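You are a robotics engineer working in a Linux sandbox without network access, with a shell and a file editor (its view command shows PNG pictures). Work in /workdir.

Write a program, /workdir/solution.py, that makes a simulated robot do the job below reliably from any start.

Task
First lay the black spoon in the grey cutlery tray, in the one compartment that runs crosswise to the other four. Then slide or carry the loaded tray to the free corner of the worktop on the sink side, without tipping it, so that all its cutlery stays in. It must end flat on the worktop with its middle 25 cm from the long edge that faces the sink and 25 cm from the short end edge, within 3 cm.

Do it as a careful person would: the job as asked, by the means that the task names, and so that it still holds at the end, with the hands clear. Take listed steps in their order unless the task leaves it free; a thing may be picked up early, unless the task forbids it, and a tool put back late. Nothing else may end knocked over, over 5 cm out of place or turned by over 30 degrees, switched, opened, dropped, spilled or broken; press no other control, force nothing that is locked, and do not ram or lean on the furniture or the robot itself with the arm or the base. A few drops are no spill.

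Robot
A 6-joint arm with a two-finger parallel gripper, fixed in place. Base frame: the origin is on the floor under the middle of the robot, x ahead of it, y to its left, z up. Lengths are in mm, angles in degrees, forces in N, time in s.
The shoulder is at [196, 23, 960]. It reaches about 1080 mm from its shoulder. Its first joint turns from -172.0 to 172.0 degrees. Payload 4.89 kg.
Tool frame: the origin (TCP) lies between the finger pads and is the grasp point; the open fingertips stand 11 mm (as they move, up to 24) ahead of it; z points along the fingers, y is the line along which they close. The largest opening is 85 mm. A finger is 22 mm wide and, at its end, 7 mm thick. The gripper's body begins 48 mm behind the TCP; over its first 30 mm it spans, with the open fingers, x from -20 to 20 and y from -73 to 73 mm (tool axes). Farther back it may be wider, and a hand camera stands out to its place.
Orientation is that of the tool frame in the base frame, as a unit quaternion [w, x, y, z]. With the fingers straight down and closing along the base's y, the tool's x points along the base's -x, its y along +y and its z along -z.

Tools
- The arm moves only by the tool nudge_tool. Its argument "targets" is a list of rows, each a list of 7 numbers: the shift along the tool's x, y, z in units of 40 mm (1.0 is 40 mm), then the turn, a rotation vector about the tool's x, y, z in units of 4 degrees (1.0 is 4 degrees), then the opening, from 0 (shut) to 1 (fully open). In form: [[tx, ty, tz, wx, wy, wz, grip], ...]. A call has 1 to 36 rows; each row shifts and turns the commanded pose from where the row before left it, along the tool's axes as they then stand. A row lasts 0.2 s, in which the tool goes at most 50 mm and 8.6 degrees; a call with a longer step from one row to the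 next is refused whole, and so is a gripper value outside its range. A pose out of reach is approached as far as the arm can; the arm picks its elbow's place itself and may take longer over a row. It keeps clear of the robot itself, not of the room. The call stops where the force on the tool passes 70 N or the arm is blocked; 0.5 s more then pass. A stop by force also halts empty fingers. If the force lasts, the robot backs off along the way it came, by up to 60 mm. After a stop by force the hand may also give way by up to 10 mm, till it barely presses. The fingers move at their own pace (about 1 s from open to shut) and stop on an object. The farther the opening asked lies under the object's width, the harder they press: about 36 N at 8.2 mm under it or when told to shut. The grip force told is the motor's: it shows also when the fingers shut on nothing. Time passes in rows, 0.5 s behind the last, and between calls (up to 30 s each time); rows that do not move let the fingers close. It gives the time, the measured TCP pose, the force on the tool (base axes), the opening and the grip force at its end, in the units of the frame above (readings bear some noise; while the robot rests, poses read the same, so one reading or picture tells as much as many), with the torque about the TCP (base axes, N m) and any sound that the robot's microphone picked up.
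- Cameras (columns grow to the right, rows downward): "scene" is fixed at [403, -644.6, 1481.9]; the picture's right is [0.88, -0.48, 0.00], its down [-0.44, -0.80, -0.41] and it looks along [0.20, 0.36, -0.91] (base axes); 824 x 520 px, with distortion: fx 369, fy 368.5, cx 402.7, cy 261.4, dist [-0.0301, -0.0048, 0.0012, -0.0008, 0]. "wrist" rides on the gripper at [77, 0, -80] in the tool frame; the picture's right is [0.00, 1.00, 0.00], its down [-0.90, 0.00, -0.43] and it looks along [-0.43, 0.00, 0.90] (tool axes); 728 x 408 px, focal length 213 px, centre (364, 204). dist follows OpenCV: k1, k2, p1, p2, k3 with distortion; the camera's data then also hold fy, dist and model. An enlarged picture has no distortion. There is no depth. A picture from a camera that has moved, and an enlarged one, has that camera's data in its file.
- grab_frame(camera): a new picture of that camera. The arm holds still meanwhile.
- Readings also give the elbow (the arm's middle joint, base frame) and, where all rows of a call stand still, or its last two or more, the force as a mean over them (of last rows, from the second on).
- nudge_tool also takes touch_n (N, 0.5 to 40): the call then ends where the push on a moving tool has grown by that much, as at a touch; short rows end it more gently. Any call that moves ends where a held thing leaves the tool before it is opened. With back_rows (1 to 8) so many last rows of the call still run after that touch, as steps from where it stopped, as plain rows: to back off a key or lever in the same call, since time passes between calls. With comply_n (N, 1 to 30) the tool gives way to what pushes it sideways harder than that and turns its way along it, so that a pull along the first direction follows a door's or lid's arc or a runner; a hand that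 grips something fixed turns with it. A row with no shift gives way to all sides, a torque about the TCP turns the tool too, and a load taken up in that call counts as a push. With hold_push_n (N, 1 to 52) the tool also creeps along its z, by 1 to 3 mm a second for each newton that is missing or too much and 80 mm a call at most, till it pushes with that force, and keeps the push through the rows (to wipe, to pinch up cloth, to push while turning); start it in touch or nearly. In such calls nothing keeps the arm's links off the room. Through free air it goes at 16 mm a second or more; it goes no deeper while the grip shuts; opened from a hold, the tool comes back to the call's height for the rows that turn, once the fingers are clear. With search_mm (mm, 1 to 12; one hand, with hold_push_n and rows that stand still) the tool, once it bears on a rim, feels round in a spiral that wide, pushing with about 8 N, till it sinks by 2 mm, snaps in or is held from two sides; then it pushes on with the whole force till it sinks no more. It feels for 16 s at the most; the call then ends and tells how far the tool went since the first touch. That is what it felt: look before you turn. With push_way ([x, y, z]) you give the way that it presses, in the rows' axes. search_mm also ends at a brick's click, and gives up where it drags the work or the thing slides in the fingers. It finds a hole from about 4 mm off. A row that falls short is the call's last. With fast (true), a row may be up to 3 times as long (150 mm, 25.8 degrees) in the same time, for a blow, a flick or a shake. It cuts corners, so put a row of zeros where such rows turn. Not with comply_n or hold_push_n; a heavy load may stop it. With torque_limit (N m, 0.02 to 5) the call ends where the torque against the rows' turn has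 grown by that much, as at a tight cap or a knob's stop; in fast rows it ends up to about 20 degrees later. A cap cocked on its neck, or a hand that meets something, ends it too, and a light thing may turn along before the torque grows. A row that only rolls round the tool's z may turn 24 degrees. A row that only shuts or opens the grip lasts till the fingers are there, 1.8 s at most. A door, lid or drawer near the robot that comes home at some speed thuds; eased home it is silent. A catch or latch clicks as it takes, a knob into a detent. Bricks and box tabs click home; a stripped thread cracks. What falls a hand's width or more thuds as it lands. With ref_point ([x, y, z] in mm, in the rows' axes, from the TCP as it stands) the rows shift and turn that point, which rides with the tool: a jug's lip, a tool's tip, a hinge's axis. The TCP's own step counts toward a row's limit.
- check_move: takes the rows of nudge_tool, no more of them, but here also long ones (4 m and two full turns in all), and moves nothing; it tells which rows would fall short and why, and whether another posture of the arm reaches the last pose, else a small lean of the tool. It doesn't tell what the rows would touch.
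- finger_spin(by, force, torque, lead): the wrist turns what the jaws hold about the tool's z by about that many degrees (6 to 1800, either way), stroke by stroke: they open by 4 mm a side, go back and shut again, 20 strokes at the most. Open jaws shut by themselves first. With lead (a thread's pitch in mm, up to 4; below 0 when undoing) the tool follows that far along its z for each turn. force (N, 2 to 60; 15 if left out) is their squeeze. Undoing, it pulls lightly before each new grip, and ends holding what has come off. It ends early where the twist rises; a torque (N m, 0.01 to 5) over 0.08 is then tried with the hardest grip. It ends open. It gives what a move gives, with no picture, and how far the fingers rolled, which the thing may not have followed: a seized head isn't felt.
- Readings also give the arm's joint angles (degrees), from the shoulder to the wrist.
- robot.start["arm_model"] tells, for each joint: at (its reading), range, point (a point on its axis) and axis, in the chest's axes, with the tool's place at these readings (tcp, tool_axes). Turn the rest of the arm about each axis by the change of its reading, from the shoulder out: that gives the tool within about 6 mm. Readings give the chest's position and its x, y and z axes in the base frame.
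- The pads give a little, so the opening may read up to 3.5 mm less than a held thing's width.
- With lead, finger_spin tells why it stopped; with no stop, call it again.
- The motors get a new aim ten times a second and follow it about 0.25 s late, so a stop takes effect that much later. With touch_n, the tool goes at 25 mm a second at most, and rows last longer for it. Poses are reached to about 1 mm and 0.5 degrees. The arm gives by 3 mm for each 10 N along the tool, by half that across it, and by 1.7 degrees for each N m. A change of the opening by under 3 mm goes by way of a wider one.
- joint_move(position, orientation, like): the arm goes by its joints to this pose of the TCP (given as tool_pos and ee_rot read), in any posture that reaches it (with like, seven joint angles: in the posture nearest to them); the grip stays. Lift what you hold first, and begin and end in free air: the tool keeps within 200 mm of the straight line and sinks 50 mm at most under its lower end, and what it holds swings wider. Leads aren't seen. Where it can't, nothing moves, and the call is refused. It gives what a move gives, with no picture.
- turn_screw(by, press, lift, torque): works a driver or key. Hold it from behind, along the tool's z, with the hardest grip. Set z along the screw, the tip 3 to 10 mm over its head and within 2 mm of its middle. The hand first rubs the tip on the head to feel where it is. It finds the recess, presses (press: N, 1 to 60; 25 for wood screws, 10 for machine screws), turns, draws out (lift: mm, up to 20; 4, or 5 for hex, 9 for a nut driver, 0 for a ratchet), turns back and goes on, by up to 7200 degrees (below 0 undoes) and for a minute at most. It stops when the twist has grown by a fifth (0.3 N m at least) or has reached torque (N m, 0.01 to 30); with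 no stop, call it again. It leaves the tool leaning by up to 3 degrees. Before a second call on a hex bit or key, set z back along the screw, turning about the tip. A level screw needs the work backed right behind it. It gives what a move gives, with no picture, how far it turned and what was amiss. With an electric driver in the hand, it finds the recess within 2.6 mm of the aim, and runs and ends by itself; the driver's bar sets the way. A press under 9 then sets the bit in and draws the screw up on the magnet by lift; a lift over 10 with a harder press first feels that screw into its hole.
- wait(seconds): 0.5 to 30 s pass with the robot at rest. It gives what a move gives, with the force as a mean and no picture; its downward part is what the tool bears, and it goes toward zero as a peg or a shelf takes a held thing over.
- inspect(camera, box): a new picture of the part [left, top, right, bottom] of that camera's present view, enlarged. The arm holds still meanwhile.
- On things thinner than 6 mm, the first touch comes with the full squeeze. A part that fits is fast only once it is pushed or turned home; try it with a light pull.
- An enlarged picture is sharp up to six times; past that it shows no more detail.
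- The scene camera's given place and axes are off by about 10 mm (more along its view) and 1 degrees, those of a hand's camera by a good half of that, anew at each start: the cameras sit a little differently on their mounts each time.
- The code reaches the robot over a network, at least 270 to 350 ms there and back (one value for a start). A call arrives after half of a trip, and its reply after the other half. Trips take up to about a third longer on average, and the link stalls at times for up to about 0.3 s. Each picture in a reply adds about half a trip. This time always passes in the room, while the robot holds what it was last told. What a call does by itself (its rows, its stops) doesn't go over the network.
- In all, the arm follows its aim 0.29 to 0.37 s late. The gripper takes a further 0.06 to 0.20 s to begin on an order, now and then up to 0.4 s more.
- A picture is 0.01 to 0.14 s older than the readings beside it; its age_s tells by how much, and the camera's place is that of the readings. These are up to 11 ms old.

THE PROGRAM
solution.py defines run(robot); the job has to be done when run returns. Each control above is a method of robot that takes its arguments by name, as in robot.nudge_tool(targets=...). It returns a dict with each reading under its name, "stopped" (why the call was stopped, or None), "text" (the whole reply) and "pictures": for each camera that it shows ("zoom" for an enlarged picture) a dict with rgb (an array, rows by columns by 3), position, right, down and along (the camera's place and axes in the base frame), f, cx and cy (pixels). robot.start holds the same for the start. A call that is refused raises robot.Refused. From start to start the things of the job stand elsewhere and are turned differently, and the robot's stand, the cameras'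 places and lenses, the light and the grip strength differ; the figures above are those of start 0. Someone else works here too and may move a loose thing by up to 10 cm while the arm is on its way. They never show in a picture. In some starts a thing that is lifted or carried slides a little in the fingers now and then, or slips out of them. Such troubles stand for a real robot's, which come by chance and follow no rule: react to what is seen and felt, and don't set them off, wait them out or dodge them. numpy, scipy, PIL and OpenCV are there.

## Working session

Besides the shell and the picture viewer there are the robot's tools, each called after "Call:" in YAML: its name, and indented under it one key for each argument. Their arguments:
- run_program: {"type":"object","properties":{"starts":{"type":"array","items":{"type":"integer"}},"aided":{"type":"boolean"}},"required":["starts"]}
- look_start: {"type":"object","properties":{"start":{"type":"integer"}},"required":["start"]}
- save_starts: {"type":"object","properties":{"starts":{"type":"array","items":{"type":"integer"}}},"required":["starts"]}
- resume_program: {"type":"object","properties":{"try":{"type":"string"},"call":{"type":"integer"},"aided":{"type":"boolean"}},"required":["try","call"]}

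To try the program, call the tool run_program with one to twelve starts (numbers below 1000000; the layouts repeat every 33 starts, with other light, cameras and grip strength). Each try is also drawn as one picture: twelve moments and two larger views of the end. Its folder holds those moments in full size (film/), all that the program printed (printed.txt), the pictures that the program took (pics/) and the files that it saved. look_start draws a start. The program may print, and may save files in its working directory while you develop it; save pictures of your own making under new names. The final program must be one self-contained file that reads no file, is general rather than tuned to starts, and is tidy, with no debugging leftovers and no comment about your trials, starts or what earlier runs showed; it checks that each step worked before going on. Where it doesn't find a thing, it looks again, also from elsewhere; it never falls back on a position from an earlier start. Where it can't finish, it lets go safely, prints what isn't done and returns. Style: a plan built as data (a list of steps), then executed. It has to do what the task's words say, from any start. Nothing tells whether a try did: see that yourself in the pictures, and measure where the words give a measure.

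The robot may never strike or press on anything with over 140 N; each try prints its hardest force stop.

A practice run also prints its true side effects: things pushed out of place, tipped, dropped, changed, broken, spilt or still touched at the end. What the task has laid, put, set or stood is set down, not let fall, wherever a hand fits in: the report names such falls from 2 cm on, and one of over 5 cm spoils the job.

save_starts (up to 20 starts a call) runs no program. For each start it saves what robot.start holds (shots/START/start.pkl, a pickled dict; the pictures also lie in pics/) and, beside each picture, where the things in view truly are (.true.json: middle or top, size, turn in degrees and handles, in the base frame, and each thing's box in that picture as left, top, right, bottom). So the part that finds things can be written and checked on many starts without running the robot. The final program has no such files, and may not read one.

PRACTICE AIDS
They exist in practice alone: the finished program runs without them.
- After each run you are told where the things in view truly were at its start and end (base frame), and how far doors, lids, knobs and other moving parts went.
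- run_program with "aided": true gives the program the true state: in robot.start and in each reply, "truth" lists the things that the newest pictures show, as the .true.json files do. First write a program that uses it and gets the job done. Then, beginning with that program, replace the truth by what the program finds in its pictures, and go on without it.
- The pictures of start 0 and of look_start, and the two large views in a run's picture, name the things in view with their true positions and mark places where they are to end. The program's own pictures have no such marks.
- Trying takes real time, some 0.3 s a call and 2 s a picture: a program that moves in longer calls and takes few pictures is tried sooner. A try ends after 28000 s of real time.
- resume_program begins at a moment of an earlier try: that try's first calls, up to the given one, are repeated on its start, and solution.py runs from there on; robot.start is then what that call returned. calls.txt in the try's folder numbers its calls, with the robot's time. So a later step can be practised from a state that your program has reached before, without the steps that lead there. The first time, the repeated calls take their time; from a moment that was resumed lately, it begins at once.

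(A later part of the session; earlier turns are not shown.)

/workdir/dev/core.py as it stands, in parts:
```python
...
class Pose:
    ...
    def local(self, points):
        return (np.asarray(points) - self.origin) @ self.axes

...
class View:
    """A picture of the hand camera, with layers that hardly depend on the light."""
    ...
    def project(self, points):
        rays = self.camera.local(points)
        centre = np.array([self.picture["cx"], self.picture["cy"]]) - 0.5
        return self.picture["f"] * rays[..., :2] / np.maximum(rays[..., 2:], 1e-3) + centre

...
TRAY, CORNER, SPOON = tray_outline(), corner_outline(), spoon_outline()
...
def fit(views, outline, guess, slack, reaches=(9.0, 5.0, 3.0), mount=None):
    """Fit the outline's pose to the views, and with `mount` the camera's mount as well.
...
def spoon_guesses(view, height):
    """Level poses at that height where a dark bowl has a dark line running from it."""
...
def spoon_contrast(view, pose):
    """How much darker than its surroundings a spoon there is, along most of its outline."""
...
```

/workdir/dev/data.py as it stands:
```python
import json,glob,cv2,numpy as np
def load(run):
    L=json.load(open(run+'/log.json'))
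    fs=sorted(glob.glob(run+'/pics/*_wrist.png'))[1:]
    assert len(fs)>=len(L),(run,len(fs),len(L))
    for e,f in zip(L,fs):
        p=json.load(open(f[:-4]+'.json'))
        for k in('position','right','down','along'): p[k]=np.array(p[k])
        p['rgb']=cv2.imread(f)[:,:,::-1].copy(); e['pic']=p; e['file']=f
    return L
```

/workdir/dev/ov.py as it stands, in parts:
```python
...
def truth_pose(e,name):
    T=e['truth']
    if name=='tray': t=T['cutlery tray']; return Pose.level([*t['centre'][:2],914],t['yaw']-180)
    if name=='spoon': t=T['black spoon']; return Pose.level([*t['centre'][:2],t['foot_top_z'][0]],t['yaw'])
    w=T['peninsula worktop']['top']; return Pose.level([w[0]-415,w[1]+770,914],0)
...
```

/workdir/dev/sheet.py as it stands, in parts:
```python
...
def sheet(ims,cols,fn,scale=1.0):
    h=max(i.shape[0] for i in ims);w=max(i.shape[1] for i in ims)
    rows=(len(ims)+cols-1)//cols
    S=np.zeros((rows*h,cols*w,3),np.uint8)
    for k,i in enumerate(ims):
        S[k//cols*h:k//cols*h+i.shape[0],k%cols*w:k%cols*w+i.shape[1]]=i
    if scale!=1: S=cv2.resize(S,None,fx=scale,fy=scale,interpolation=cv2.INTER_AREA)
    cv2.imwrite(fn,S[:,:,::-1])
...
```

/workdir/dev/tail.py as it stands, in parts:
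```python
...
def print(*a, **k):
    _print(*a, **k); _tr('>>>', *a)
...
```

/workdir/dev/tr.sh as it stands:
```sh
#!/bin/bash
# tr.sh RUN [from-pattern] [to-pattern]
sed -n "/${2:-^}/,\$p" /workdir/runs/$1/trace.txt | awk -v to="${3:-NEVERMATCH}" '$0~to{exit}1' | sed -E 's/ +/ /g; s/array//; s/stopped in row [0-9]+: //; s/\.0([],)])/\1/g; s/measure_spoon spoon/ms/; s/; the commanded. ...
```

```bash
cd /workdir; dev/tr.sh 013_start8 'practice drop'; echo ------; dev/tr.sh 013_start12 'carry the spoon'
```

```text
>>> Could not drop: practice drop
measure the tray t 135.8
 #20 locate tray [-0.2 0.4 -0.2 -0.4] 74 0.76
 #21 locate tray [-0. 0.6 0.1 -0.3] 74 0.76
 #22 locate tray [-0.2 0.6 -0.1 -0.4] 74 0.76
 #23 locate tray [ 0.2 0.7 -0.2 -0.4] 60 0.82
 #24 locate tray [ 0. 0.5 -0. -0.4] 74 0.8
find the spoon t 168.7
 #25 sight (([ 22.4, 34.8, -37. , 1.5, 5. ]), 0.95)
 #27 sight None
 #27 sight None
 #27 ms [-0.3 0.7 2.6 -0.1 5. ] 80 0.98 shift 5.5 
choose a grip on the spoon t 182.9
 Grasp(along=-25, tip_height=4, opening=20, pitch=0, roll=0, flip=0)
grip the spoon t 182.9
 #28 confirm spoon [1.7 0.5 2.6 0.9 5. ] 15 1.0 shift 2.0 
 move [ 526. -364.4 980. ] err [-0.3 -0.1 0.7] F [0.5, 0.6, 0.2] w 19.9 t 197.8 
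 #29 confirm spoon [1.9 0.2 2.6 0.7 5. ] 9 1.0 shift 0.4 
 width 6.9
carry the spoon to the tray t 200.4
lay the spoon in the compartment t 205.1
 move [ 531.1 -402.3 949.6] err [ 1.4 -1.9 -0.8] F [-0.5, -0.1, -0.9] w 2.3 t 212.3 
see the spoon in the compartment t 216.6
 #30 locate tray [ 0.9 0.6 0. -0.8] 74 1.0
 #31 sight None
 #32 sight None
 #33 sight None
 #34 sight None
 #35 sight None
 #36 sight None
 #37 sight None
 #38 sight None
 #39 sight None
>>> Could not see the spoon in the compartment: no black spoon shows
measure the tray t 251.5
 #40 locate tray [ 0.4 0.4 0. -0.9] 74 1.0
find the spoon t 255.2
 #41 sight None
 #42 sight None
 #43 sight None
 #44 sight None
 #45 sight None
 #46 sight None
 #47 sight None
 #48 sight None
 #49 sight None
>>> Could not find the spoon: no black spoon shows
measure the tray t 287.6
 #50 locate tray [ 0.4 0.3 -0.3 -0.9] 74 1.0
find the spoon t 291.5
 #51 sight None
 #52 sight None
 #53 sight None
 #54 sight None
 #55 sight None
 #56 sight None
 #57 sight None
 #58 sight None
 #59 sight None
>>> Could not find the spoon: no black spoon shows
measure the tray t 323.3
 #60 locate tray [ 0.6 0.4 -0.4 -0.9] 74 1.0
find the spoon t 327.3
 #61 sight None
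 #62 sight None
 #63 sight None
 #64 sight None
 #65 sight None
 #66 sight None
 #67 sight None
 #68 sight None
 #69 sight None
>>> Could not find the spoon: no black spoon shows
>>> Not done: find the spoon; draw the spoon clear of the tray; choose a grip on the spoon; grip the spoon; carry the spoon t
------
carry the spoon to the tray t 83.4
>>> Could not drop: practice drop
measure the tray t 93.1
 #14 locate tray [-2.3 0.2 -0.3 -0.2] 74 0.96
find the spoon t 95.8
 #15 sight (([-3.2, -0.2, 0. , 0.8, 0. ]), 1.45)
 #17 ms [-1.7 -0.4 -2.6 0.7 0. ] 82 0.98 shift 2.8 
 #17 ms [-1.7 -0.4 -2.6 0.7 0. ] 82 0.98 shift 27.1 
 #17 ms [-1.7 -0.4 -2.6 0.7 0. ] 82 0.98 shift 53.1 
 #17 ms [-2.6 -0.9 0. 0.8 0. ] 82 1.0 shift 1.1 
choose a grip on the spoon t 110.3
 Grasp(along=5, tip_height=8, opening=30, pitch=0, roll=5, flip=0)
grip the spoon t 110.3
 #18 confirm spoon [-0.8 -0.7 0. 0.7 0. ] 23 1.0 shift 1.8 
 move [ 646.3 -411.8 946. ] err [ 0.5 -0. -0.4] F [-0.5, -0.7, 0.1] w 30.5 t 125.4 
 #19 confirm spoon [-0.9 -0.5 0. 0.8 0. ] 15 1.0 shift 0.2 
 width 6.3
carry the spoon to the tray t 128.1
lay the spoon in the compartment t 132.4
 move [ 657.5 -328.4 950. ] err [-0.4 0.7 68.6] F [0.7, -0.3, -0.6] w 0.0 t 135.5 the held thing left th
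>>> Could not lay the spoon in the compartment: the held thing left the tool
measure the tray t 135.5
 #20 locate tray [-2.2 0.2 -0.6 -0.2] 74 0.96
find the spoon t 138.2
 #21 sight (([-1.4, -0.1, -4. , -0.1, 0. ]), 1.08)
 #23 ms [-1.8 -0.8 -2.3 -0.3 0. ] 82 0.98 shift 1.8 
 #23 ms [-1.8 -0.8 -2.3 -0.3 0. ] 82 0.98 shift 22.0 
 #23 ms [-1.9 -0.8 -2.3 -0.3 0. ] 82 0.98 shift 47.8 
 #23 ms [-2. -1.1 0. -0.1 0. ] 82 0.98 shift 0.4 
choose a grip on the spoon t 146.5
 Grasp(along=-25, tip_height=12, opening=20, pitch=0, roll=-5, flip=0)
grip the spoon t 146.5
 #24 confirm spoon [-1. -0.8 0. -0.1 0. ] 17 1.0 shift 1.1 
 move [ 603. -333.5 953.9] err [ 0.9 -1.9 1.1] F [0.8, -0.4, 0.1] w 20.3 t 161.9 
 #25 confirm spoon [-0.9 -0.8 0. -0. 0. ] 11 1.0 shift 0.1 
 width 6.5
carry the spoon to the tray t 164.7
lay the spoon in the compartment t 167.0
 move [ 627.6 -329.8 954. ] err [-0.3 0.5 13. ] F [-0.1, 0.1, 0] w 0.0 t 172.9 the held thing left t
>>> Could not lay the spoon in the compartment: the held thing left the tool
measure the tray t 175.1
 #26 locate tray [-2.3 -0.3 -0.8 -0.1] 74 0.96
find the spoon t 178.0
 #27 sight None
 #28 sight None
 #29 sight None
 #30 sight None
 #31 sight None
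 #32 sight None
 #33 sight None
 #34 sight None
 #35 sight None
>>> Could not find the spoon: no black spoon shows
measure the tray t 210.3
 move [ 674.6 -187.8 1280. ] err [ 4.3 3.6 -2.3] F [-0.8, -1, -0.3] w 0.0 t 214.3 
 #36 locate tray [-2.3 -0.3 -1.1 -0.1] 74 1.0
find the spoon t 214.3
 #37 sight None
 #38 sight None
 #39 sight None
 #40 sight None
 #41 sight None
 #42 sight None
 #43 sight None
 #44 sight None
 #45 sight None
>>> Could not find the spoon: no black spoon shows
measure the tray t 246.4
 #46 locate tray [-1.9 -0.2 -0.3 -0.1] 74 0.96
find the spoon t 250.6
 #47 sight None
 #48 sight None
 #49 sight None
 #50 sight None
 #51 sight None
 #52 sight None
 #53 sight None
 #54 sight None
 #55 sight None
>>> Could not find the spoon: no black spoon shows
>>> Not done: find the spoon; draw the spoon clear of the tray; choose a grip on the spoon; grip the spoon; carry the spoon t
```

```bash
cd /workdir; dev/tr.sh 013_start2 'practice drop'; echo ------; dev/tr.sh 013_start6 'practice drop'
```

```text
>>> Could not drop: practice drop
measure the tray t 138.3
 #21 locate tray [-1.6 -1.8 0.2 -0.1] 74 1.0
find the spoon t 141.3
 #22 sight None
 #23 sight None
 #24 sight (([ -3.9, -6.4, 5. , 1.6, 174. ]), 1.22)
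 #26 ms [ -2.5 -1.4 4.7 -0.1 174. ] 82 0.71 shift 4.0 
 #26 ms [ -2.5 -1.5 4.8 -0.1 174. ] 82 0.71 shift 26.1 
 #26 ms [ -3.8 -1.7 7.5 -0.2 174. ] 82 0.71 shift 48.2 
 #26 ms [ -7.6 -2.2 9. -0.9 174. ] 82 0.68 shift 5.2 
choose a grip on the spoon t 157.3
 Grasp(along=-25, tip_height=12, opening=20, pitch=0, roll=0, flip=0)
grip the spoon t 157.3
 #27 confirm spoon [ -7.6 -2. 9. -0.4 174. ] 17 0.94 shift 0.2 
 move [ 476.4 -389.4 954. ] err [-0.1 -0.7 -1.2] F [0.5, -0.2, 0.3] w 20.7 t 173.0 
 #28 confirm spoon [ -7.6 -2.5 9. -0.6 174. ] 11 0.91 shift 0.5 
>>> Could not grip the spoon: the fingers shut to 0.0 mm, not on the spoon
measure the tray t 177.9
 #29 locate tray [-1.5 -1.1 -0.2 0.2] 74 0.96
find the spoon t 180.7
 #30 sight (([ -5.7, -0.6, 5. , -0.4, 174. ]), 1.05)
 #32 ms [ -3.1 -1.1 8.2 -0.5 174. ] 82 0.83 shift 4.6 
 #32 ms [ -3.1 -1.1 8.2 -0.5 174. ] 82 0.83 shift 23.5 
 #32 ms [ -3.1 -1.1 8.2 -0.5 174. ] 82 0.83 shift 48.9 
 #32 ms [ -7.8 -1.2 9. -1.1 174. ] 82 0.68 shift 4.7 
choose a grip on the spoon t 189.1
 Grasp(along=20, tip_height=12, opening=20, pitch=-6, roll=0, flip=0)
grip the spoon t 189.1
 #33 confirm spoon [ -6.5 -0.7 9. -0.5 174. ] 24 1.0 shift 1.4 
 move [ 522.5 -396.8 953.9] err [ 0.4 -0.5 0.6] F [-0.5, -0.6, -0.1] w 20.2 t 203.2 
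 #34 confirm spoon [ -6.5 -0.5 9. 0.2 174. ] 14 1.0 shift 0.3 
>>> Could not grip the spoon: the fingers shut to 0.2 mm, not on the spoon
measure the tray t 208.1
 #35 locate tray [-1.5 -1. -0.1 0.2] 74 0.96
find the spoon t 210.9
 #36 sight (([ -4.8, -1. , 5. , -0.3, 174. ]), 1.08)
 #38 ms [ -3.2 -1.3 8.6 -0.4 174. ] 82 0.83 shift 4.8 
 #38 ms [ -3.2 -1.3 8.6 -0.4 174. ] 82 0.83 shift 22.7 
 #38 ms [ -3.3 -1.3 8.7 -0.4 174. ] 82 0.83 shift 48.0 
 #38 ms [ -7.1 -1.2 9. -1.1 174. ] 82 0.68 shift 3.9 
choose a grip on the spoon t 219.5
 None
see the spoon in the compartment t 219.5
 #39 locate tray [-1.5 -1.1 0.2 0.2] 74 0.96
 #40 sight (([ -4.9, -0.8, 5. , -0.3, 174. ]), 1.07)
 #42 ms [ -3.5 -1.1 7.5 -0.4 174. ] 82 0.8 shift 4.1 
 #42 ms [ -3.4 -1.1 7.5 -0.4 174. ] 82 0.8 shift 23.8 
 #42 ms [ -3.4 -1.1 7.5 -0.4 174. ] 82 0.8 shift 49.1 
 #42 ms [ -7.6 -1.1 9. -1.1 174. ] 82 0.73 shift 4.1 
look at the tray again t 232.7
 #43 locate tray [-1.5 -1.1 -0. 0.2] 74 0.96
grip the tray t 237.4
 #44 confirm tray [-0.5 -0.5 0. 0.4] 26 0.76 shift 1.2 
 move [ 517.6 -274.5 970. ] err [ 0. -0.6 -1.1] F [0, -0.8, -0.1] w 25.9 t 250.9 
 #45 confirm tray [ 0.1 -0.5 0. 0.4] 13 1.0 shift 0.7 
 width 3.4
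slide the tray to the corner t 253.8
 slide [544.2, -274.7, 969] [-0.3, -0.1, -2.9]
 move [ 544.3 -275.4 969. ] err [-0.1 0.7 0. ] F [-0.3, -0.1, -2.9] w 3.4 t 257.4 
 slide [545.6, -139.4, 969] [0.4, 0.2, -0.3]
 slide [548.2, -2.7, 969.2] [-0.5, -0.8, -0.3]
 slide [549, 124.4, 969.3] [-0.8, -1.2, -0.6]
 move [548.1 123.7 969. ] err [0.9 0.7 0.3] F [-0.8, -1.2, -0.6] w 3.4 t 281.0 
see the tray in its place t 285.9
 #46 locate tray [-1.2 -2.4 0. 0.4] 74 0.96
>>> The tray's middle is 249 mm from the long edge and 251 mm from the end edge.
see the spoon still in the compartment t 289.6
 #47 locate tray [-1.3 -2.2 0.1 0.4] 74 0.96
 #48 sight (([ -4.1, -1.5, 5. , -0.3, 174. ]), 1.08)
 #50 ms [ -2.8 -1.8 8.1 -0.3 174. ] 82 0.88 shift 5.1 
 #50 ms [ -2.7 -1.8 8.1 -0.3 174. ] 82 0.88 shift 23.7 
 #50 ms [ -2.9 -1.8 8.2 -0.3 174. ] 82 0.88 shift 48.2 
 #50 ms [ -7.6 -1.9 9. -0.9 174. ] 82 0.8 shift 4.7 
>>> Done: the spoon lies in the crosswise compartment and the tray stands at the corner.
------
>>> Could not drop: practice drop
measure the tray t 123.1
 #19 locate tray [-0.8 -0.4 -0.2 -0. ] 74 0.96
find the spoon t 125.9
 #20 sight (([ 3.8, 3.3, 7.7, 2.3, 17. ]), 0.98)
 #22 ms [ 3.2 0.6 26.2 0.8 17. ] 82 0.95 shift 18.7 
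 #22 ms [ 3.2 0.6 26.3 0.8 17. ] 82 0.95 shift 8.2 
 #22 ms [ 3.2 0.6 26.3 0.8 17. ] 82 0.95 shift 29.8 
choose a grip on the spoon t 135.7
 Grasp(along=-10, tip_height=4, opening=20, pitch=0, roll=0, flip=180)
grip the spoon t 135.7
 #23 confirm spoon [ 4.9 0. 26.2 0.1 17. ] 26 1.0 shift 1.8 
 move [ 703.9 -431.5 961.9] err [-0.6 -0.2 -0.4] F [0.5, 0.4, 0] w 19.8 t 151.0 
 #24 confirm spoon [ 5.4 -0.3 26.2 -0.7 17. ] 14 0.93 shift 0.6 
 width 6.6
carry the spoon to the tray t 153.8
lay the spoon in the compartment t 158.9
 move [ 673.1 -363.4 1019.3] err [ 0. -6.2 0.6] F [-0.2, 0, -0.2] w 0.0 t 160.9 the held thing left th
>>> Could not lay the spoon in the compartment: the held thing left the tool
measure the tray t 160.9
 #25 locate tray [-0.8 -0. -0.7 0. ] 74 0.96
find the spoon t 163.7
 #26 sight (([ 2.4, -0.3, 4.7, 0.9, 174. ]), 1.18)
 #28 ms [ 0.8 -0.2 2.6 0.2 174. ] 82 0.8 shift 3.1 
 #28 ms [ 0.7 -0.2 3.5 0.2 174. ] 82 0.8 shift 24.4 
 #28 ms [ 0.8 -0.2 2.1 0.1 174. ] 82 0.85 shift 49.5 
 #28 ms [ 3.6 -0.6 8.7 0.4 174. ] 82 0.61 shift 2.8 
choose a grip on the spoon t 172.3
 Grasp(along=20, tip_height=8, opening=20, pitch=0, roll=5, flip=180)
grip the spoon t 172.3
 #29 confirm spoon [ 1.7 0.9 8.7 0.4 174. ] 24 1.0 shift 2.4 
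 move [ 631.8 -363.6 949.6] err [ 1.4 0.1 -0.8] F [-0.8, 0.6, -0.1] w 20.0 t 188.2 
 #30 confirm spoon [ 2.4 2.1 8.7 -1.2 174. ] 16 0.75 shift 1.4 
>>> Could not grip the spoon: the fingers shut to 0.1 mm, not on the spoon
measure the tray t 193.6
 #31 locate tray [-0.9 -0.2 -0.6 0. ] 74 0.96
find the spoon t 196.4
 #32 sight (([ 2.4, -0.3, 4.7, -0.1, 174. ]), 1.33)
 #34 ms [ 1. -0.2 2.9 0.2 174. ] 82 0.83 shift 2.7 
 #34 ms [ 1. -0.2 3.2 0.2 174. ] 82 0.83 shift 24.5 
 #34 ms [ 1. -0.2 2.8 0.2 174. ] 82 0.8 shift 48.8 
 #34 ms [ 3.6 -0.4 8.7 0.3 174. ] 82 0.63 shift 2.6 
choose a grip on the spoon t 204.8
 None
see the spoon in the compartment t 204.8
 #35 locate tray [-0.8 0.1 -0.5 -0. ] 74 0.96
 #36 sight (([ 2.8, -0.1, 4.7, -0.2, 174. ]), 1.28)
 #38 ms [ 1. -0.3 0.3 0.2 174. ] 82 0.8 shift 4.9 
 #38 ms [ 1. -0.3 0.5 0.2 174. ] 82 0.8 shift 27.0 
 #38 ms [ 1. -0.3 0.4 0.2 174. ] 82 0.8 shift 51.0 
 #38 ms [ 3.7 -0.6 8.7 0.5 174. ] 82 0.71 shift 2.8 
look at the tray again t 217.6
 #39 locate tray [-1. -0.1 -0.6 -0. ] 74 0.96
grip the tray t 223.0
 #40 confirm tray [-0.9 0.1 -0.3 0.1] 26 0.89 shift 0.2 
 move [ 663.1 -243.9 969.7] err [-0.5 -0.6 -0.1] F [-0.2, -0.6, -0.8] w 25.9 t 236.1 
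 #41 confirm tray [-0.2 -0. -0.3 0.1] 15 0.88 shift 0.7 
 width 3.6
slide the tray to the corner t 239.1
 slide [598.1, -244.3, 969.6] [2.9, -0.5, 3]
 move [ 597.8 -244.4 969.6] err [0.3 0.1 0. ] F [2.9, -0.5, 3] w 3.6 t 243.9 
 slide [598.2, -118, 969.3] [-0.9, -2.2, 3.5]
 slide [597.1, 10.6, 969.4] [-1.7, -3.6, 3.4]
 slide [596.8, 126.1, 969.2] [0.8, -2.1, 0.4]
 move [598.6 127.5 969.6] err [-1.8 -1.4 -0.4] F [0.8, -2.1, 0.4] w 3.6 t 266.1 
see the tray in its place t 270.1
 #42 locate tray [-1.3 -0.8 -0.4 0.2] 74 0.96
>>> The tray's middle is 247 mm from the long edge and 252 mm from the end edge.
see the spoon still in the compartment t 274.0
 #43 locate tray [-1.1 -0.8 -0.6 0.2] 74 1.0
 #44 sight (([ 3.3, -0.2, 4.7, 0. , 174. ]), 1.33)
 #46 ms [ 0.4 -0.4 1.1 0.5 174. ] 82 0.8 shift 4.4 
 #46 ms [ 0.3 -0.4 1.4 0.5 174. ] 82 0.83 shift 26.3 
 #46 ms [ 0.4 -0.4 1. 0.5 174. ] 82 0.8 shift 50.5 
 #46 ms [ 3.7 -0.5 8.7 0.6 174. ] 82 0.68 shift 3.3 
>>> Done: the spoon lies in the crosswise compartment and the tray stands at the corner.
```

```bash
cd /workdir; cat > dev/t_askew.py <<'E'
import sys; sys.path.insert(0,'dev')
from core import *
from data import load; from sheet import sheet; from ov import truth_pose, overlay
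ims=[]
for run,idx in (('013_start8',(30,31,41)),('013_start12',(26,27,37))):
    L=load('runs/'+run)
    for i in idx:
        e=L[i]; v=View(e['pic'],np.array(L[-1]['mount'])); tp=truth_pose(e,'spoon'); print(run,i,e['truth']['black spoon'])
        tr=truth_pose(e,'tray'); print('  in tray',tr.local(tp.origin),tp.yaw-tr.yaw)
        c=v.project(tp.origin).astype(int)
        im=v.picture['rgb'][max(c[1]-70,0):c[1]+70, c[0]-90:c[0]+90]
        ims.append(cv2.resize(im,(720,560),interpolation=cv2.INTER_CUBIC))
        gs=spoon_guesses(v,914.)
        for g in gs:
            f=fit([v],SPOON,g,[15,15,0,8,0]); print('    guess',(g.origin-tp.origin).round(1),round(g.yaw-tp.yaw),f.seen,round(f.match,2),round(float(spoon_contrast(v,f.pose)),2))
sheet(ims,3,'dev/m.png',0.8)
E
python dev/t_askew.py
```

```text
013_start8 30 {'name': 'black spoon', 'centre': [554.0, -393.0, 931.0], 'size': [202.0, 40.0, 21.0], 'yaw': 11.0, 'tilt': 71, 'foot_top_z': [901.0, 961.0]}
  in tray [  -4.32086545 -132.94483864  -13.        ] 9.999999999999995
    guess [-127.9  221.7   13. ] 77 41 0.66 0.35
    guess [129.2 113.6  13. ] -103 41 0.56 0.12
    guess [-124.5  107.5   13. ] -97 41 0.63 0.34
    guess [-15.9  37.2  13. ] -11 41 0.49 0.06
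    guess [-124.5   38.5   13. ] -97 41 0.44 0.16
    guess [129.2 221.7  13. ] 81 41 0.56 0.14
    guess [41.1 37.2 13. ] 169 41 0.61 0.03
013_start8 31 {'name': 'black spoon', 'centre': [554.0, -393.0, 931.0], 'size': [202.0, 40.0, 21.0], 'yaw': 11.0, 'tilt': 71, 'foot_top_z': [901.0, 961.0]}
  in tray [  -4.32086545 -132.94483864  -13.        ] 9.999999999999995
    guess [-2.6 -9.  13. ] 9 41 0.46 0.03
    guess [-128.   224.7   13. ] 77 41 0.54 0.2
    guess [129.5 218.7  13. ] 79 41 0.56 0.14
    guess [-53.  218.7  13. ] 77 41 0.49 0.05
    guess [-60.8  59.3  13. ] -107 41 0.46 -0.02
    guess [-128.5   89.7   13. ] -101 41 0.61 0.22
013_start8 41 {'name': 'black spoon', 'centre': [554.0, -393.0, 931.0], 'size': [202.0, 40.0, 21.0], 'yaw': 11.0, 'tilt': 71, 'foot_top_z': [901.0, 961.0]}
  in tray [  -4.32086545 -132.94483864  -13.        ] 9.999999999999995
    guess [-6.4  1.2 13. ] -1 41 0.59 0.07
    guess [-128.6  222.5   13. ] 77 41 0.49 0.2
    guess [131.6 219.5  13. ] 81 41 0.51 -0.04
    guess [-125.6   45.4   13. ] -99 41 0.46 0.28
    guess [ 59.6 219.5  13. ] 81 41 0.49 0.09
    guess [-5.6 -3.3 13. ] -181 41 0.61 0.03
013_start12 26 {'name': 'black spoon', 'centre': [650.0, -319.0, 931.0], 'size': [202.0, 40.0, 21.0], 'yaw': 12.0, 'tilt': 86, 'foot_top_z': [900.0, 961.0]}
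  in tray [  -4.80641524 -129.92651143  -14.        ] 8.999999999999968
    guess [-17.9  -5.9  14. ] -4 41 0.59 0.03
    guess [-137.6  215.9   14. ] 80 41 0.61 0.22
    guess [ 26.5 296.2  14. ] -8 41 0.41 0.08
    guess [123.9 113.8  14. ] -102 41 0.56 -0.0
    guess [-129.8   29.4   14. ] -96 41 0.56 0.4
    guess [-48.5 293.2  14. ] -8 41 0.51 0.25
    guess [-132.4   98.1   14. ] -94 41 0.61 0.28
    guess [-65.1 218.8  14. ] 78 41 0.46 0.08
013_start12 27 {'name': 'black spoon', 'centre': [650.0, -319.0, 931.0], 'size': [202.0, 40.0, 21.0], 'yaw': 12.0, 'tilt': 86, 'foot_top_z': [900.0, 961.0]}
  in tray [  -4.80641524 -129.92651143  -14.        ] 8.999999999999968
    guess [-6.  16.3 14. ] -12 41 0.68 0.02
    guess [-139.5  218.8   14. ] 78 41 0.66 0.29
    guess [113.2 231.9  14. ] 88 41 0.63 0.21
    guess [ 48.2 219.2  14. ] 84 41 0.49 0.17
    guess [  86.7 -689.5   14. ] 86 33 0.36 0.01
    guess [  77.7 -629.5   14. ] 86 41 0.34 0.03
    guess [ 54.6 141.   14. ] 82 41 0.54 -0.15
    guess [-129.2   32.4   14. ] -96 41 0.51 0.24
013_start12 37 {'name': 'black spoon', 'centre': [650.0, -319.0, 931.0], 'size': [202.0, 40.0, 21.0], 'yaw': 12.0, 'tilt': 86, 'foot_top_z': [900.0, 961.0]}
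  in tray [  -4.80641524 -129.92651143  -14.        ] 8.999999999999968
    guess [-6.8 16.1 14. ] -10 41 0.68 0.06
    guess [-140.4  218.2   14. ] 78 41 0.51 0.24
    guess [ 47.8 221.3  14. ] 82 41 0.54 0.17
    guess [116.3 224.6  14. ] 84 41 0.8 0.19
    guess [ 52.9 131.9  14. ] 86 41 0.49 -0.18
    guess [-20.6 124.3  14. ] 92 41 0.61 0.14
    guess [  85.9 -687.1   14. ] 86 31 0.35 -0.08
    guess [  76.9 -627.1   14. ] 86 41 0.37 0.05
```

View /workdir/dev/m.png

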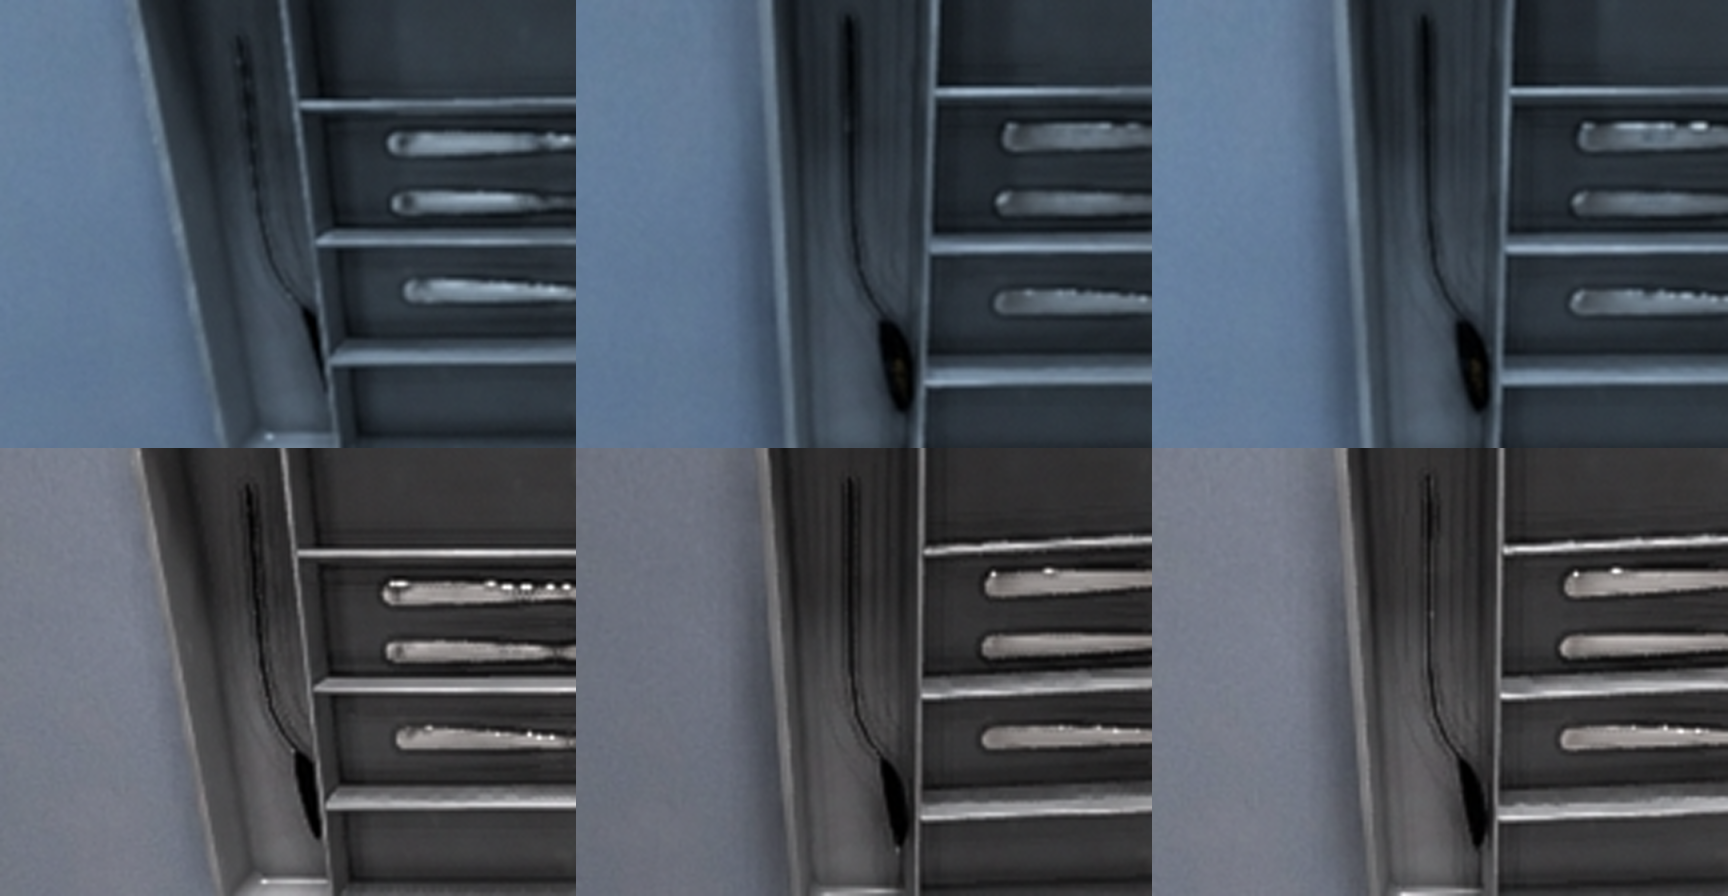

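```bash
cd /workdir; ls runs/013_start2; for r in runs/01[013]_*; do echo "== $r"; grep -E "Grasp|width [5-9]|lay the spoon|move.*9[45][0-9]\.|left th|Could not" $r/trace.txt | sed -E 's/ +/ /g; s/move.*F \[[^]]*\]//; s/stopped in row [0-9]+: //' | cut -c1-110 | head -40; done
```

```text
calls.txt
film
film.png
log.json
pics
printed.txt
solution.py
trace.txt
== runs/010_start0
>>> Could not calibrate the hand camera: the views of the tray do not agree
 Grasp(along=5.0, tip_height=8.0, opening=30.0, pitch=0, roll=0.0, flip=0.0)
  w 29.8 t 115.5 
 width 6.3
lay the spoon in the compartment t 123.0
  w 6.3 t 130.6 
== runs/011_start1
 Grasp(along=5.0, tip_height=8.0, opening=30.0, pitch=0, roll=0.0, flip=0.0)
  w 30.2 t 73.3 
 width 6.4
>>> Could not carry the spoon to the tray: the held thing left the tool; the commanded pose is now the measure
 Grasp(along=5.0, tip_height=1.0, opening=20.0, pitch=0, roll=0.0, flip=0.0)
 width 6.2
lay the spoon in the compartment t 115.4
  w 6.2 t 122.3 
== runs/011_start15
 Grasp(along=5.0, tip_height=8.0, opening=30.0, pitch=0, roll=0.0, flip=0.0)
  w 30.1 t 73.4 
 width 6.5
lay the spoon in the compartment t 81.1
  w 0.0 t 83.3 the held thing left th
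>>> Could not lay the spoon in the compartment: the held thing left the tool; the commanded pose is now the me
  w 0.0 t 115.0 
>>> Could not draw the spoon clear of the tray: the arm fell 65 mm short
 Grasp(along=5.0, tip_height=1.0, opening=30.0, pitch=0, roll=0.0, flip=0.0)
 width 6.7
lay the spoon in the compartment t 153.6
  w 0.1 t 156.8 the held thing left th
>>> Could not lay the spoon in the compartment: the held thing left the tool; the commanded pose is now the me
 Grasp(along=-25.0, tip_height=12.0, opening=20.0, pitch=0, roll=0.0, flip=0.0)
  w 20.1 t 183.0 
 width 6.5
lay the spoon in the compartment t 188.2
  w 6.5 t 195.0 
>>> Could not slide the tray to the corner: something held the tray back
== runs/011_start17
 Grasp(along=20.0, tip_height=8.0, opening=30.0, pitch=30, roll=5.0, flip=180.0)
  w 29.8 t 82.2 
>>> Could not grip the spoon: the spoon does not show where it was
 Grasp(along=20.0, tip_height=12.0, opening=30.0, pitch=30, roll=17.0, flip=180.0)
  w 29.8 t 113.7 
 width 5.6
lay the spoon in the compartment t 121.9
  w 5.6 t 129.0 
== runs/011_start19
 Grasp(along=5.0, tip_height=8.0, opening=30.0, pitch=-30, roll=0.0, flip=0.0)
  w 30.0 t 83.7 
 width 6.4
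lay the spoon in the compartment t 92.2
  w 6.4 t 99.5 
== runs/011_start22
 Grasp(along=20.0, tip_height=8.0, opening=30.0, pitch=24, roll=0.0, flip=180.0)
  w 30.2 t 76.2 
 width 6.3
lay the spoon in the compartment t 87.2
  w 0.0 t 92.5 the held thing left t
>>> Could not lay the spoon in the compartment: the held thing left the tool; the commanded pose is now the me
 Grasp(along=5.0, tip_height=12.0, opening=30.0, pitch=0, roll=0.0, flip=180.0)
  w 29.9 t 129.9 
 width 6.4
lay the spoon in the compartment t 135.3
  w 6.4 t 142.0 
== runs/011_start7
 Grasp(along=5.0, tip_height=8.0, opening=30.0, pitch=-6, roll=-5.0, flip=0.0)
  w 30.1 t 89.9 
 width 6.3
lay the spoon in the compartment t 97.4
  w 6.3 t 104.7 
== runs/013_start12
 Grasp(along=5.0, tip_height=8.0, opening=30.0, pitch=0, roll=0.0, flip=0.0)
  w 30.3 t 80.7 
 width 6.4
>>> Could not drop: practice drop
 Grasp(along=5.0, tip_height=8.0, opening=30.0, pitch=0, roll=5.0, flip=0.0)
  w 30.5 t 125.4 
 width 6.3
lay the spoon in the compartment t 132.4
  w 0.0 t 135.5 the held thing left th
>>> Could not lay the spoon in the compartment: the held thing left the tool; the commanded pose is now the me
 Grasp(along=-25.0, tip_height=12.0, opening=20.0, pitch=0, roll=-5.0, flip=0.0)
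  w 20.3 t 161.9 
 width 6.5
lay the spoon in the compartment t 167.0
  w 0.0 t 172.9 the held thing left t
>>> Could not lay the spoon in the compartment: the held thing left the tool; the commanded pose is now the me
>>> Could not find the spoon: no black spoon shows
>>> Could not find the spoon: no black spoon shows
>>> Could not find the spoon: no black spoon shows
>>> Not done: find the spoon; draw the spoon clear of the tray; choose a grip on the spoon; grip the spoon; ca
== runs/013_start2
 Grasp(along=5.0, tip_height=8.0, opening=30.0, pitch=0, roll=0.0, flip=0.0)
  w 30.1 t 89.9 
>>> Could not grip the spoon: the spoon does not show where it was
 Grasp(along=5.0, tip_height=4.0, opening=30.0, pitch=0, roll=-5.0, flip=0.0)
  w 30.1 t 125.4 
 width 6.5
>>> Could not drop: practice drop
 Grasp(along=-25.0, tip_height=12.0, opening=20.0, pitch=0, roll=0.0, flip=0.0)
  w 20.7 t 173.0 
>>> Could not grip the spoon: the fingers shut to 0.0 mm, not on the spoon
 Grasp(along=20.0, tip_height=12.0, opening=20.0, pitch=-6, roll=0.0, flip=0.0)
  w 20.2 t 203.2 
>>> Could not grip the spoon: the fingers shut to 0.2 mm, not on the spoon
== runs/013_start5
 Grasp(along=5.0, tip_height=8.0, opening=30.0, pitch=0, roll=0.0, flip=180.0)
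  w 30.1 t 82.4 
 width 6.3
>>> Could not drop: practice drop
 Grasp(along=5.0, tip_height=4.0, opening=30.0, pitch=0, roll=-5.0, flip=180.0)
  w 30.3 t 125.8 
 width 6.3
lay the spoon in the compartment t 133.3
  w 6.3 t 140.2 
== runs/013_start6
 Grasp(along=5.0, tip_height=8.0, opening=30.0, pitch=0, roll=0.0, flip=180.0)
  w 30.1 t 75.5 
 width 6.3
  w 0.3 t 81.8 the held thing left th
>>> Could not carry the spoon to the tray: the held thing left the tool; the commanded pose is now the measure
 Grasp(along=5.0, tip_height=1.0, opening=30.0, pitch=0, roll=0.0, flip=180.0)
 width 6.2
>>> Could not drop: practice drop
 Grasp(along=-10.0, tip_height=4.0, opening=20.0, pitch=0, roll=0.0, flip=180.0)
 width 6.6
lay the spoon in the compartment t 158.9
  w 0.0 t 160.9 the held thing left th
>>> Could not lay the spoon in the compartment: the held thing left the tool; the commanded pose is now the me
 Grasp(along=20.0, tip_height=8.0, opening=20.0, pitch=0, roll=5.0, flip=180.0)
  w 20.0 t 188.2 
>>> Could not grip the spoon: the fingers shut to 0.1 mm, not on the spoon
== runs/013_start8
 Grasp(along=5.0, tip_height=8.0, opening=30.0, pitch=0, roll=-5.0, flip=0.0)
  w 29.9 t 87.4 
>>> Could not grip the spoon: the spoon does not show where it was
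 Grasp(along=5.0, tip_height=1.0, opening=30.0, pitch=0, roll=0.0, flip=0.0)
 width 6.1
>>> Could not drop: practice drop
 Grasp(along=-25.0, tip_height=4.0, opening=20.0, pitch=0, roll=0.0, flip=0.0)
 width 6.9
lay the spoon in the compartment t 205.1
  w 2.3 t 212.3 
>>> Could not see the spoon in the compartment: no black spoon shows
>>> Could not find the spoon: no black spoon shows
>>> Could not find the spoon: no black spoon shows
>>> Could not find the spoon: no black spoon shows
>>> Not done: find the spoon; draw the spoon clear of the tray; choose a grip on the spoon; grip the spoon; ca
== runs/013_start9
 Grasp(along=5.0, tip_height=8.0, opening=30.0, pitch=0, roll=0.0, flip=180.0)
  w 30.0 t 80.5 
 width 6.3
>>> Could not drop: practice drop
 Grasp(along=20.0, tip_height=1.0, opening=20.0, pitch=-6, roll=0.0, flip=180.0)
  w 20.0 t 120.7 
 width 5.8
lay the spoon in the compartment t 128.8
  w 5.8 t 136.0 
```

```bash
cd /workdir; tail -5 runs/013_start2/printed.txt; cat runs/013_start2/*.txt | grep -i -E "fall|fell|side effect|drop" | head; cat > dev/t_push.py <<'E'
import sys; sys.path.insert(0,'dev')
import json
L=json.load(open('runs/013_start12/log.json'))
for i,e in enumerate(L[:28]):
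    T=e['truth']; t=T.get('cutlery tray'); s=T.get('black spoon')
    print(i,e['name'],t and (t['centre'],t['yaw']),s and (s['centre'],s['yaw'],s['tilt']))
E
python dev/t_push.py
```

```text
Could not drop: practice drop
Could not grip the spoon: the fingers shut to 0.0 mm, not on the spoon
Could not grip the spoon: the fingers shut to 0.2 mm, not on the spoon
The tray's middle is 249 mm from the long edge and 251 mm from the end edge.
Done: the spoon lies in the crosswise compartment and the tray stands at the corner.
Could not drop: practice drop
>>> Could not drop: practice drop
0 find_corner ([654.0, -222.0, 939.0], 180.0) ([547.0, -641.0, 925.0], -49.0, 0)
1 find_tray ([654.0, -222.0, 939.0], 180.0) ([547.0, -641.0, 925.0], -49.0, 0)
2 find_tray ([654.0, -222.0, 939.0], 180.0) ([547.0, -641.0, 925.0], -49.0, 0)
3 calibrate ([654.0, -222.0, 939.0], 180.0) ([547.0, -641.0, 925.0], -49.0, 0)
4 calibrate ([654.0, -222.0, 939.0], 180.0) ([547.0, -641.0, 925.0], -49.0, 0)
5 calibrate ([654.0, -222.0, 939.0], 180.0) ([547.0, -641.0, 925.0], -49.0, 0)
6 calibrate ([654.0, -222.0, 939.0], 180.0) ([547.0, -641.0, 925.0], -49.0, 0)
7 find_corner ([654.0, -222.0, 939.0], 180.0) ([547.0, -641.0, 925.0], -49.0, 0)
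8 find_tray ([654.0, -222.0, 939.0], 180.0) ([547.0, -641.0, 925.0], -49.0, 0)
9 find_spoon ([654.0, -222.0, 939.0], 180.0) ([547.0, -641.0, 925.0], -49.0, 0)
10 find_spoon ([654.0, -222.0, 939.0], 180.0) ([547.0, -641.0, 925.0], -49.0, 0)
11 find_spoon ([654.0, -222.0, 939.0], 180.0) ([547.0, -641.0, 925.0], -49.0, 0)
12 grip_spoon ([654.0, -222.0, 939.0], 180.0) ([547.0, -641.0, 925.0], -49.0, 0)
13 grip_spoon ([654.0, -222.0, 939.0], 180.0) ([547.0, -641.0, 925.0], -49.0, 0)
14 find_tray ([648.0, -190.0, 939.0], -177.0) ([642.0, -411.0, 925.0], 11.0, 0)
15 find_spoon ([648.0, -190.0, 939.0], -177.0) ([642.0, -411.0, 925.0], 11.0, 0)
16 find_spoon ([648.0, -190.0, 939.0], -177.0) ([642.0, -411.0, 925.0], 11.0, 0)
17 find_spoon ([648.0, -190.0, 939.0], -177.0) ([642.0, -411.0, 925.0], 11.0, 0)
18 grip_spoon ([648.0, -190.0, 939.0], -177.0) ([642.0, -411.0, 925.0], 11.0, 0)
19 grip_spoon ([648.0, -190.0, 939.0], -177.0) ([642.0, -411.0, 925.0], 11.0, 0)
20 find_tray ([648.0, -190.0, 939.0], -177.0) ([629.0, -335.0, 929.0], -1.0, 0)
21 find_spoon ([648.0, -190.0, 939.0], -177.0) ([629.0, -335.0, 929.0], -1.0, 0)
22 find_spoon ([648.0, -190.0, 939.0], -177.0) ([629.0, -335.0, 929.0], -1.0, 0)
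23 find_spoon ([648.0, -190.0, 939.0], -177.0) ([629.0, -335.0, 929.0], -1.0, 0)
24 grip_spoon ([648.0, -190.0, 939.0], -177.0) ([629.0, -335.0, 929.0], -1.0, 0)
25 grip_spoon ([648.0, -190.0, 939.0], -177.0) ([629.0, -335.0, 929.0], -1.0, 0)
26 find_tray ([648.0, -189.0, 939.0], -177.0) ([650.0, -319.0, 931.0], 12.0, 86)
27 find_spoon ([648.0, -189.0, 939.0], -177.0) ([650.0, -319.0, 931.0], 12.0, 86)
```

```bash
cd /workdir; sed -n 30,62p runs/013_start12/calls.txt | cut -c1-200; ls runs/013_start12/film runs/013_start12/pics | head -40
```

```text
30 72.1 s nudge_tool
31 72.5 s grab_frame
32 74.2 s nudge_tool
33 75.8 s nudge_tool
34 80.7 s nudge_tool
35 81.0 s grab_frame
36 83.4 s nudge_tool
37 85.7 s nudge_tool
38 89.1 s nudge_tool
39 91.0 s nudge_tool
40 93.1 s nudge_tool
41 95.8 s nudge_tool
42 96.2 s grab_frame
43 104.7 s nudge_tool
44 105.0 s grab_frame
45 108.0 s nudge_tool
46 108.3 s grab_frame
47 110.3 s nudge_tool
48 110.6 s grab_frame
49 114.9 s nudge_tool
50 116.8 s nudge_tool
51 117.1 s grab_frame
52 118.9 s nudge_tool
53 120.4 s nudge_tool
54 125.4 s nudge_tool
55 125.7 s grab_frame
56 128.1 s nudge_tool
57 130.4 s nudge_tool
58 132.4 s nudge_tool
59 134.5 s nudge_tool
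60 135.5 s nudge_tool
61 138.2 s nudge_tool
62 138.6 s grab_frame
runs/013_start12/film:
00_0s.png
01_23s.png
02_45s.png
03_61s.png
04_81s.png
05_105s.png
06_126s.png
07_152s.png
08_184s.png
09_206s.png
10_247s.png
11_284s.png

runs/013_start12/pics:
000_scene.json
000_scene.png
000_wrist.json
000_wrist.png
002_wrist.json
002_wrist.png
011_wrist.json
011_wrist.png
014_wrist.json
014_wrist.png
017_wrist.json
017_wrist.png
019_wrist.json
019_wrist.png
022_wrist.json
022_wrist.png
024_wrist.json
024_wrist.png
027_wrist.json
027_wrist.png
029_wrist.json
029_wrist.png
032_wrist.json
032_wrist.png
034_wrist.json
```

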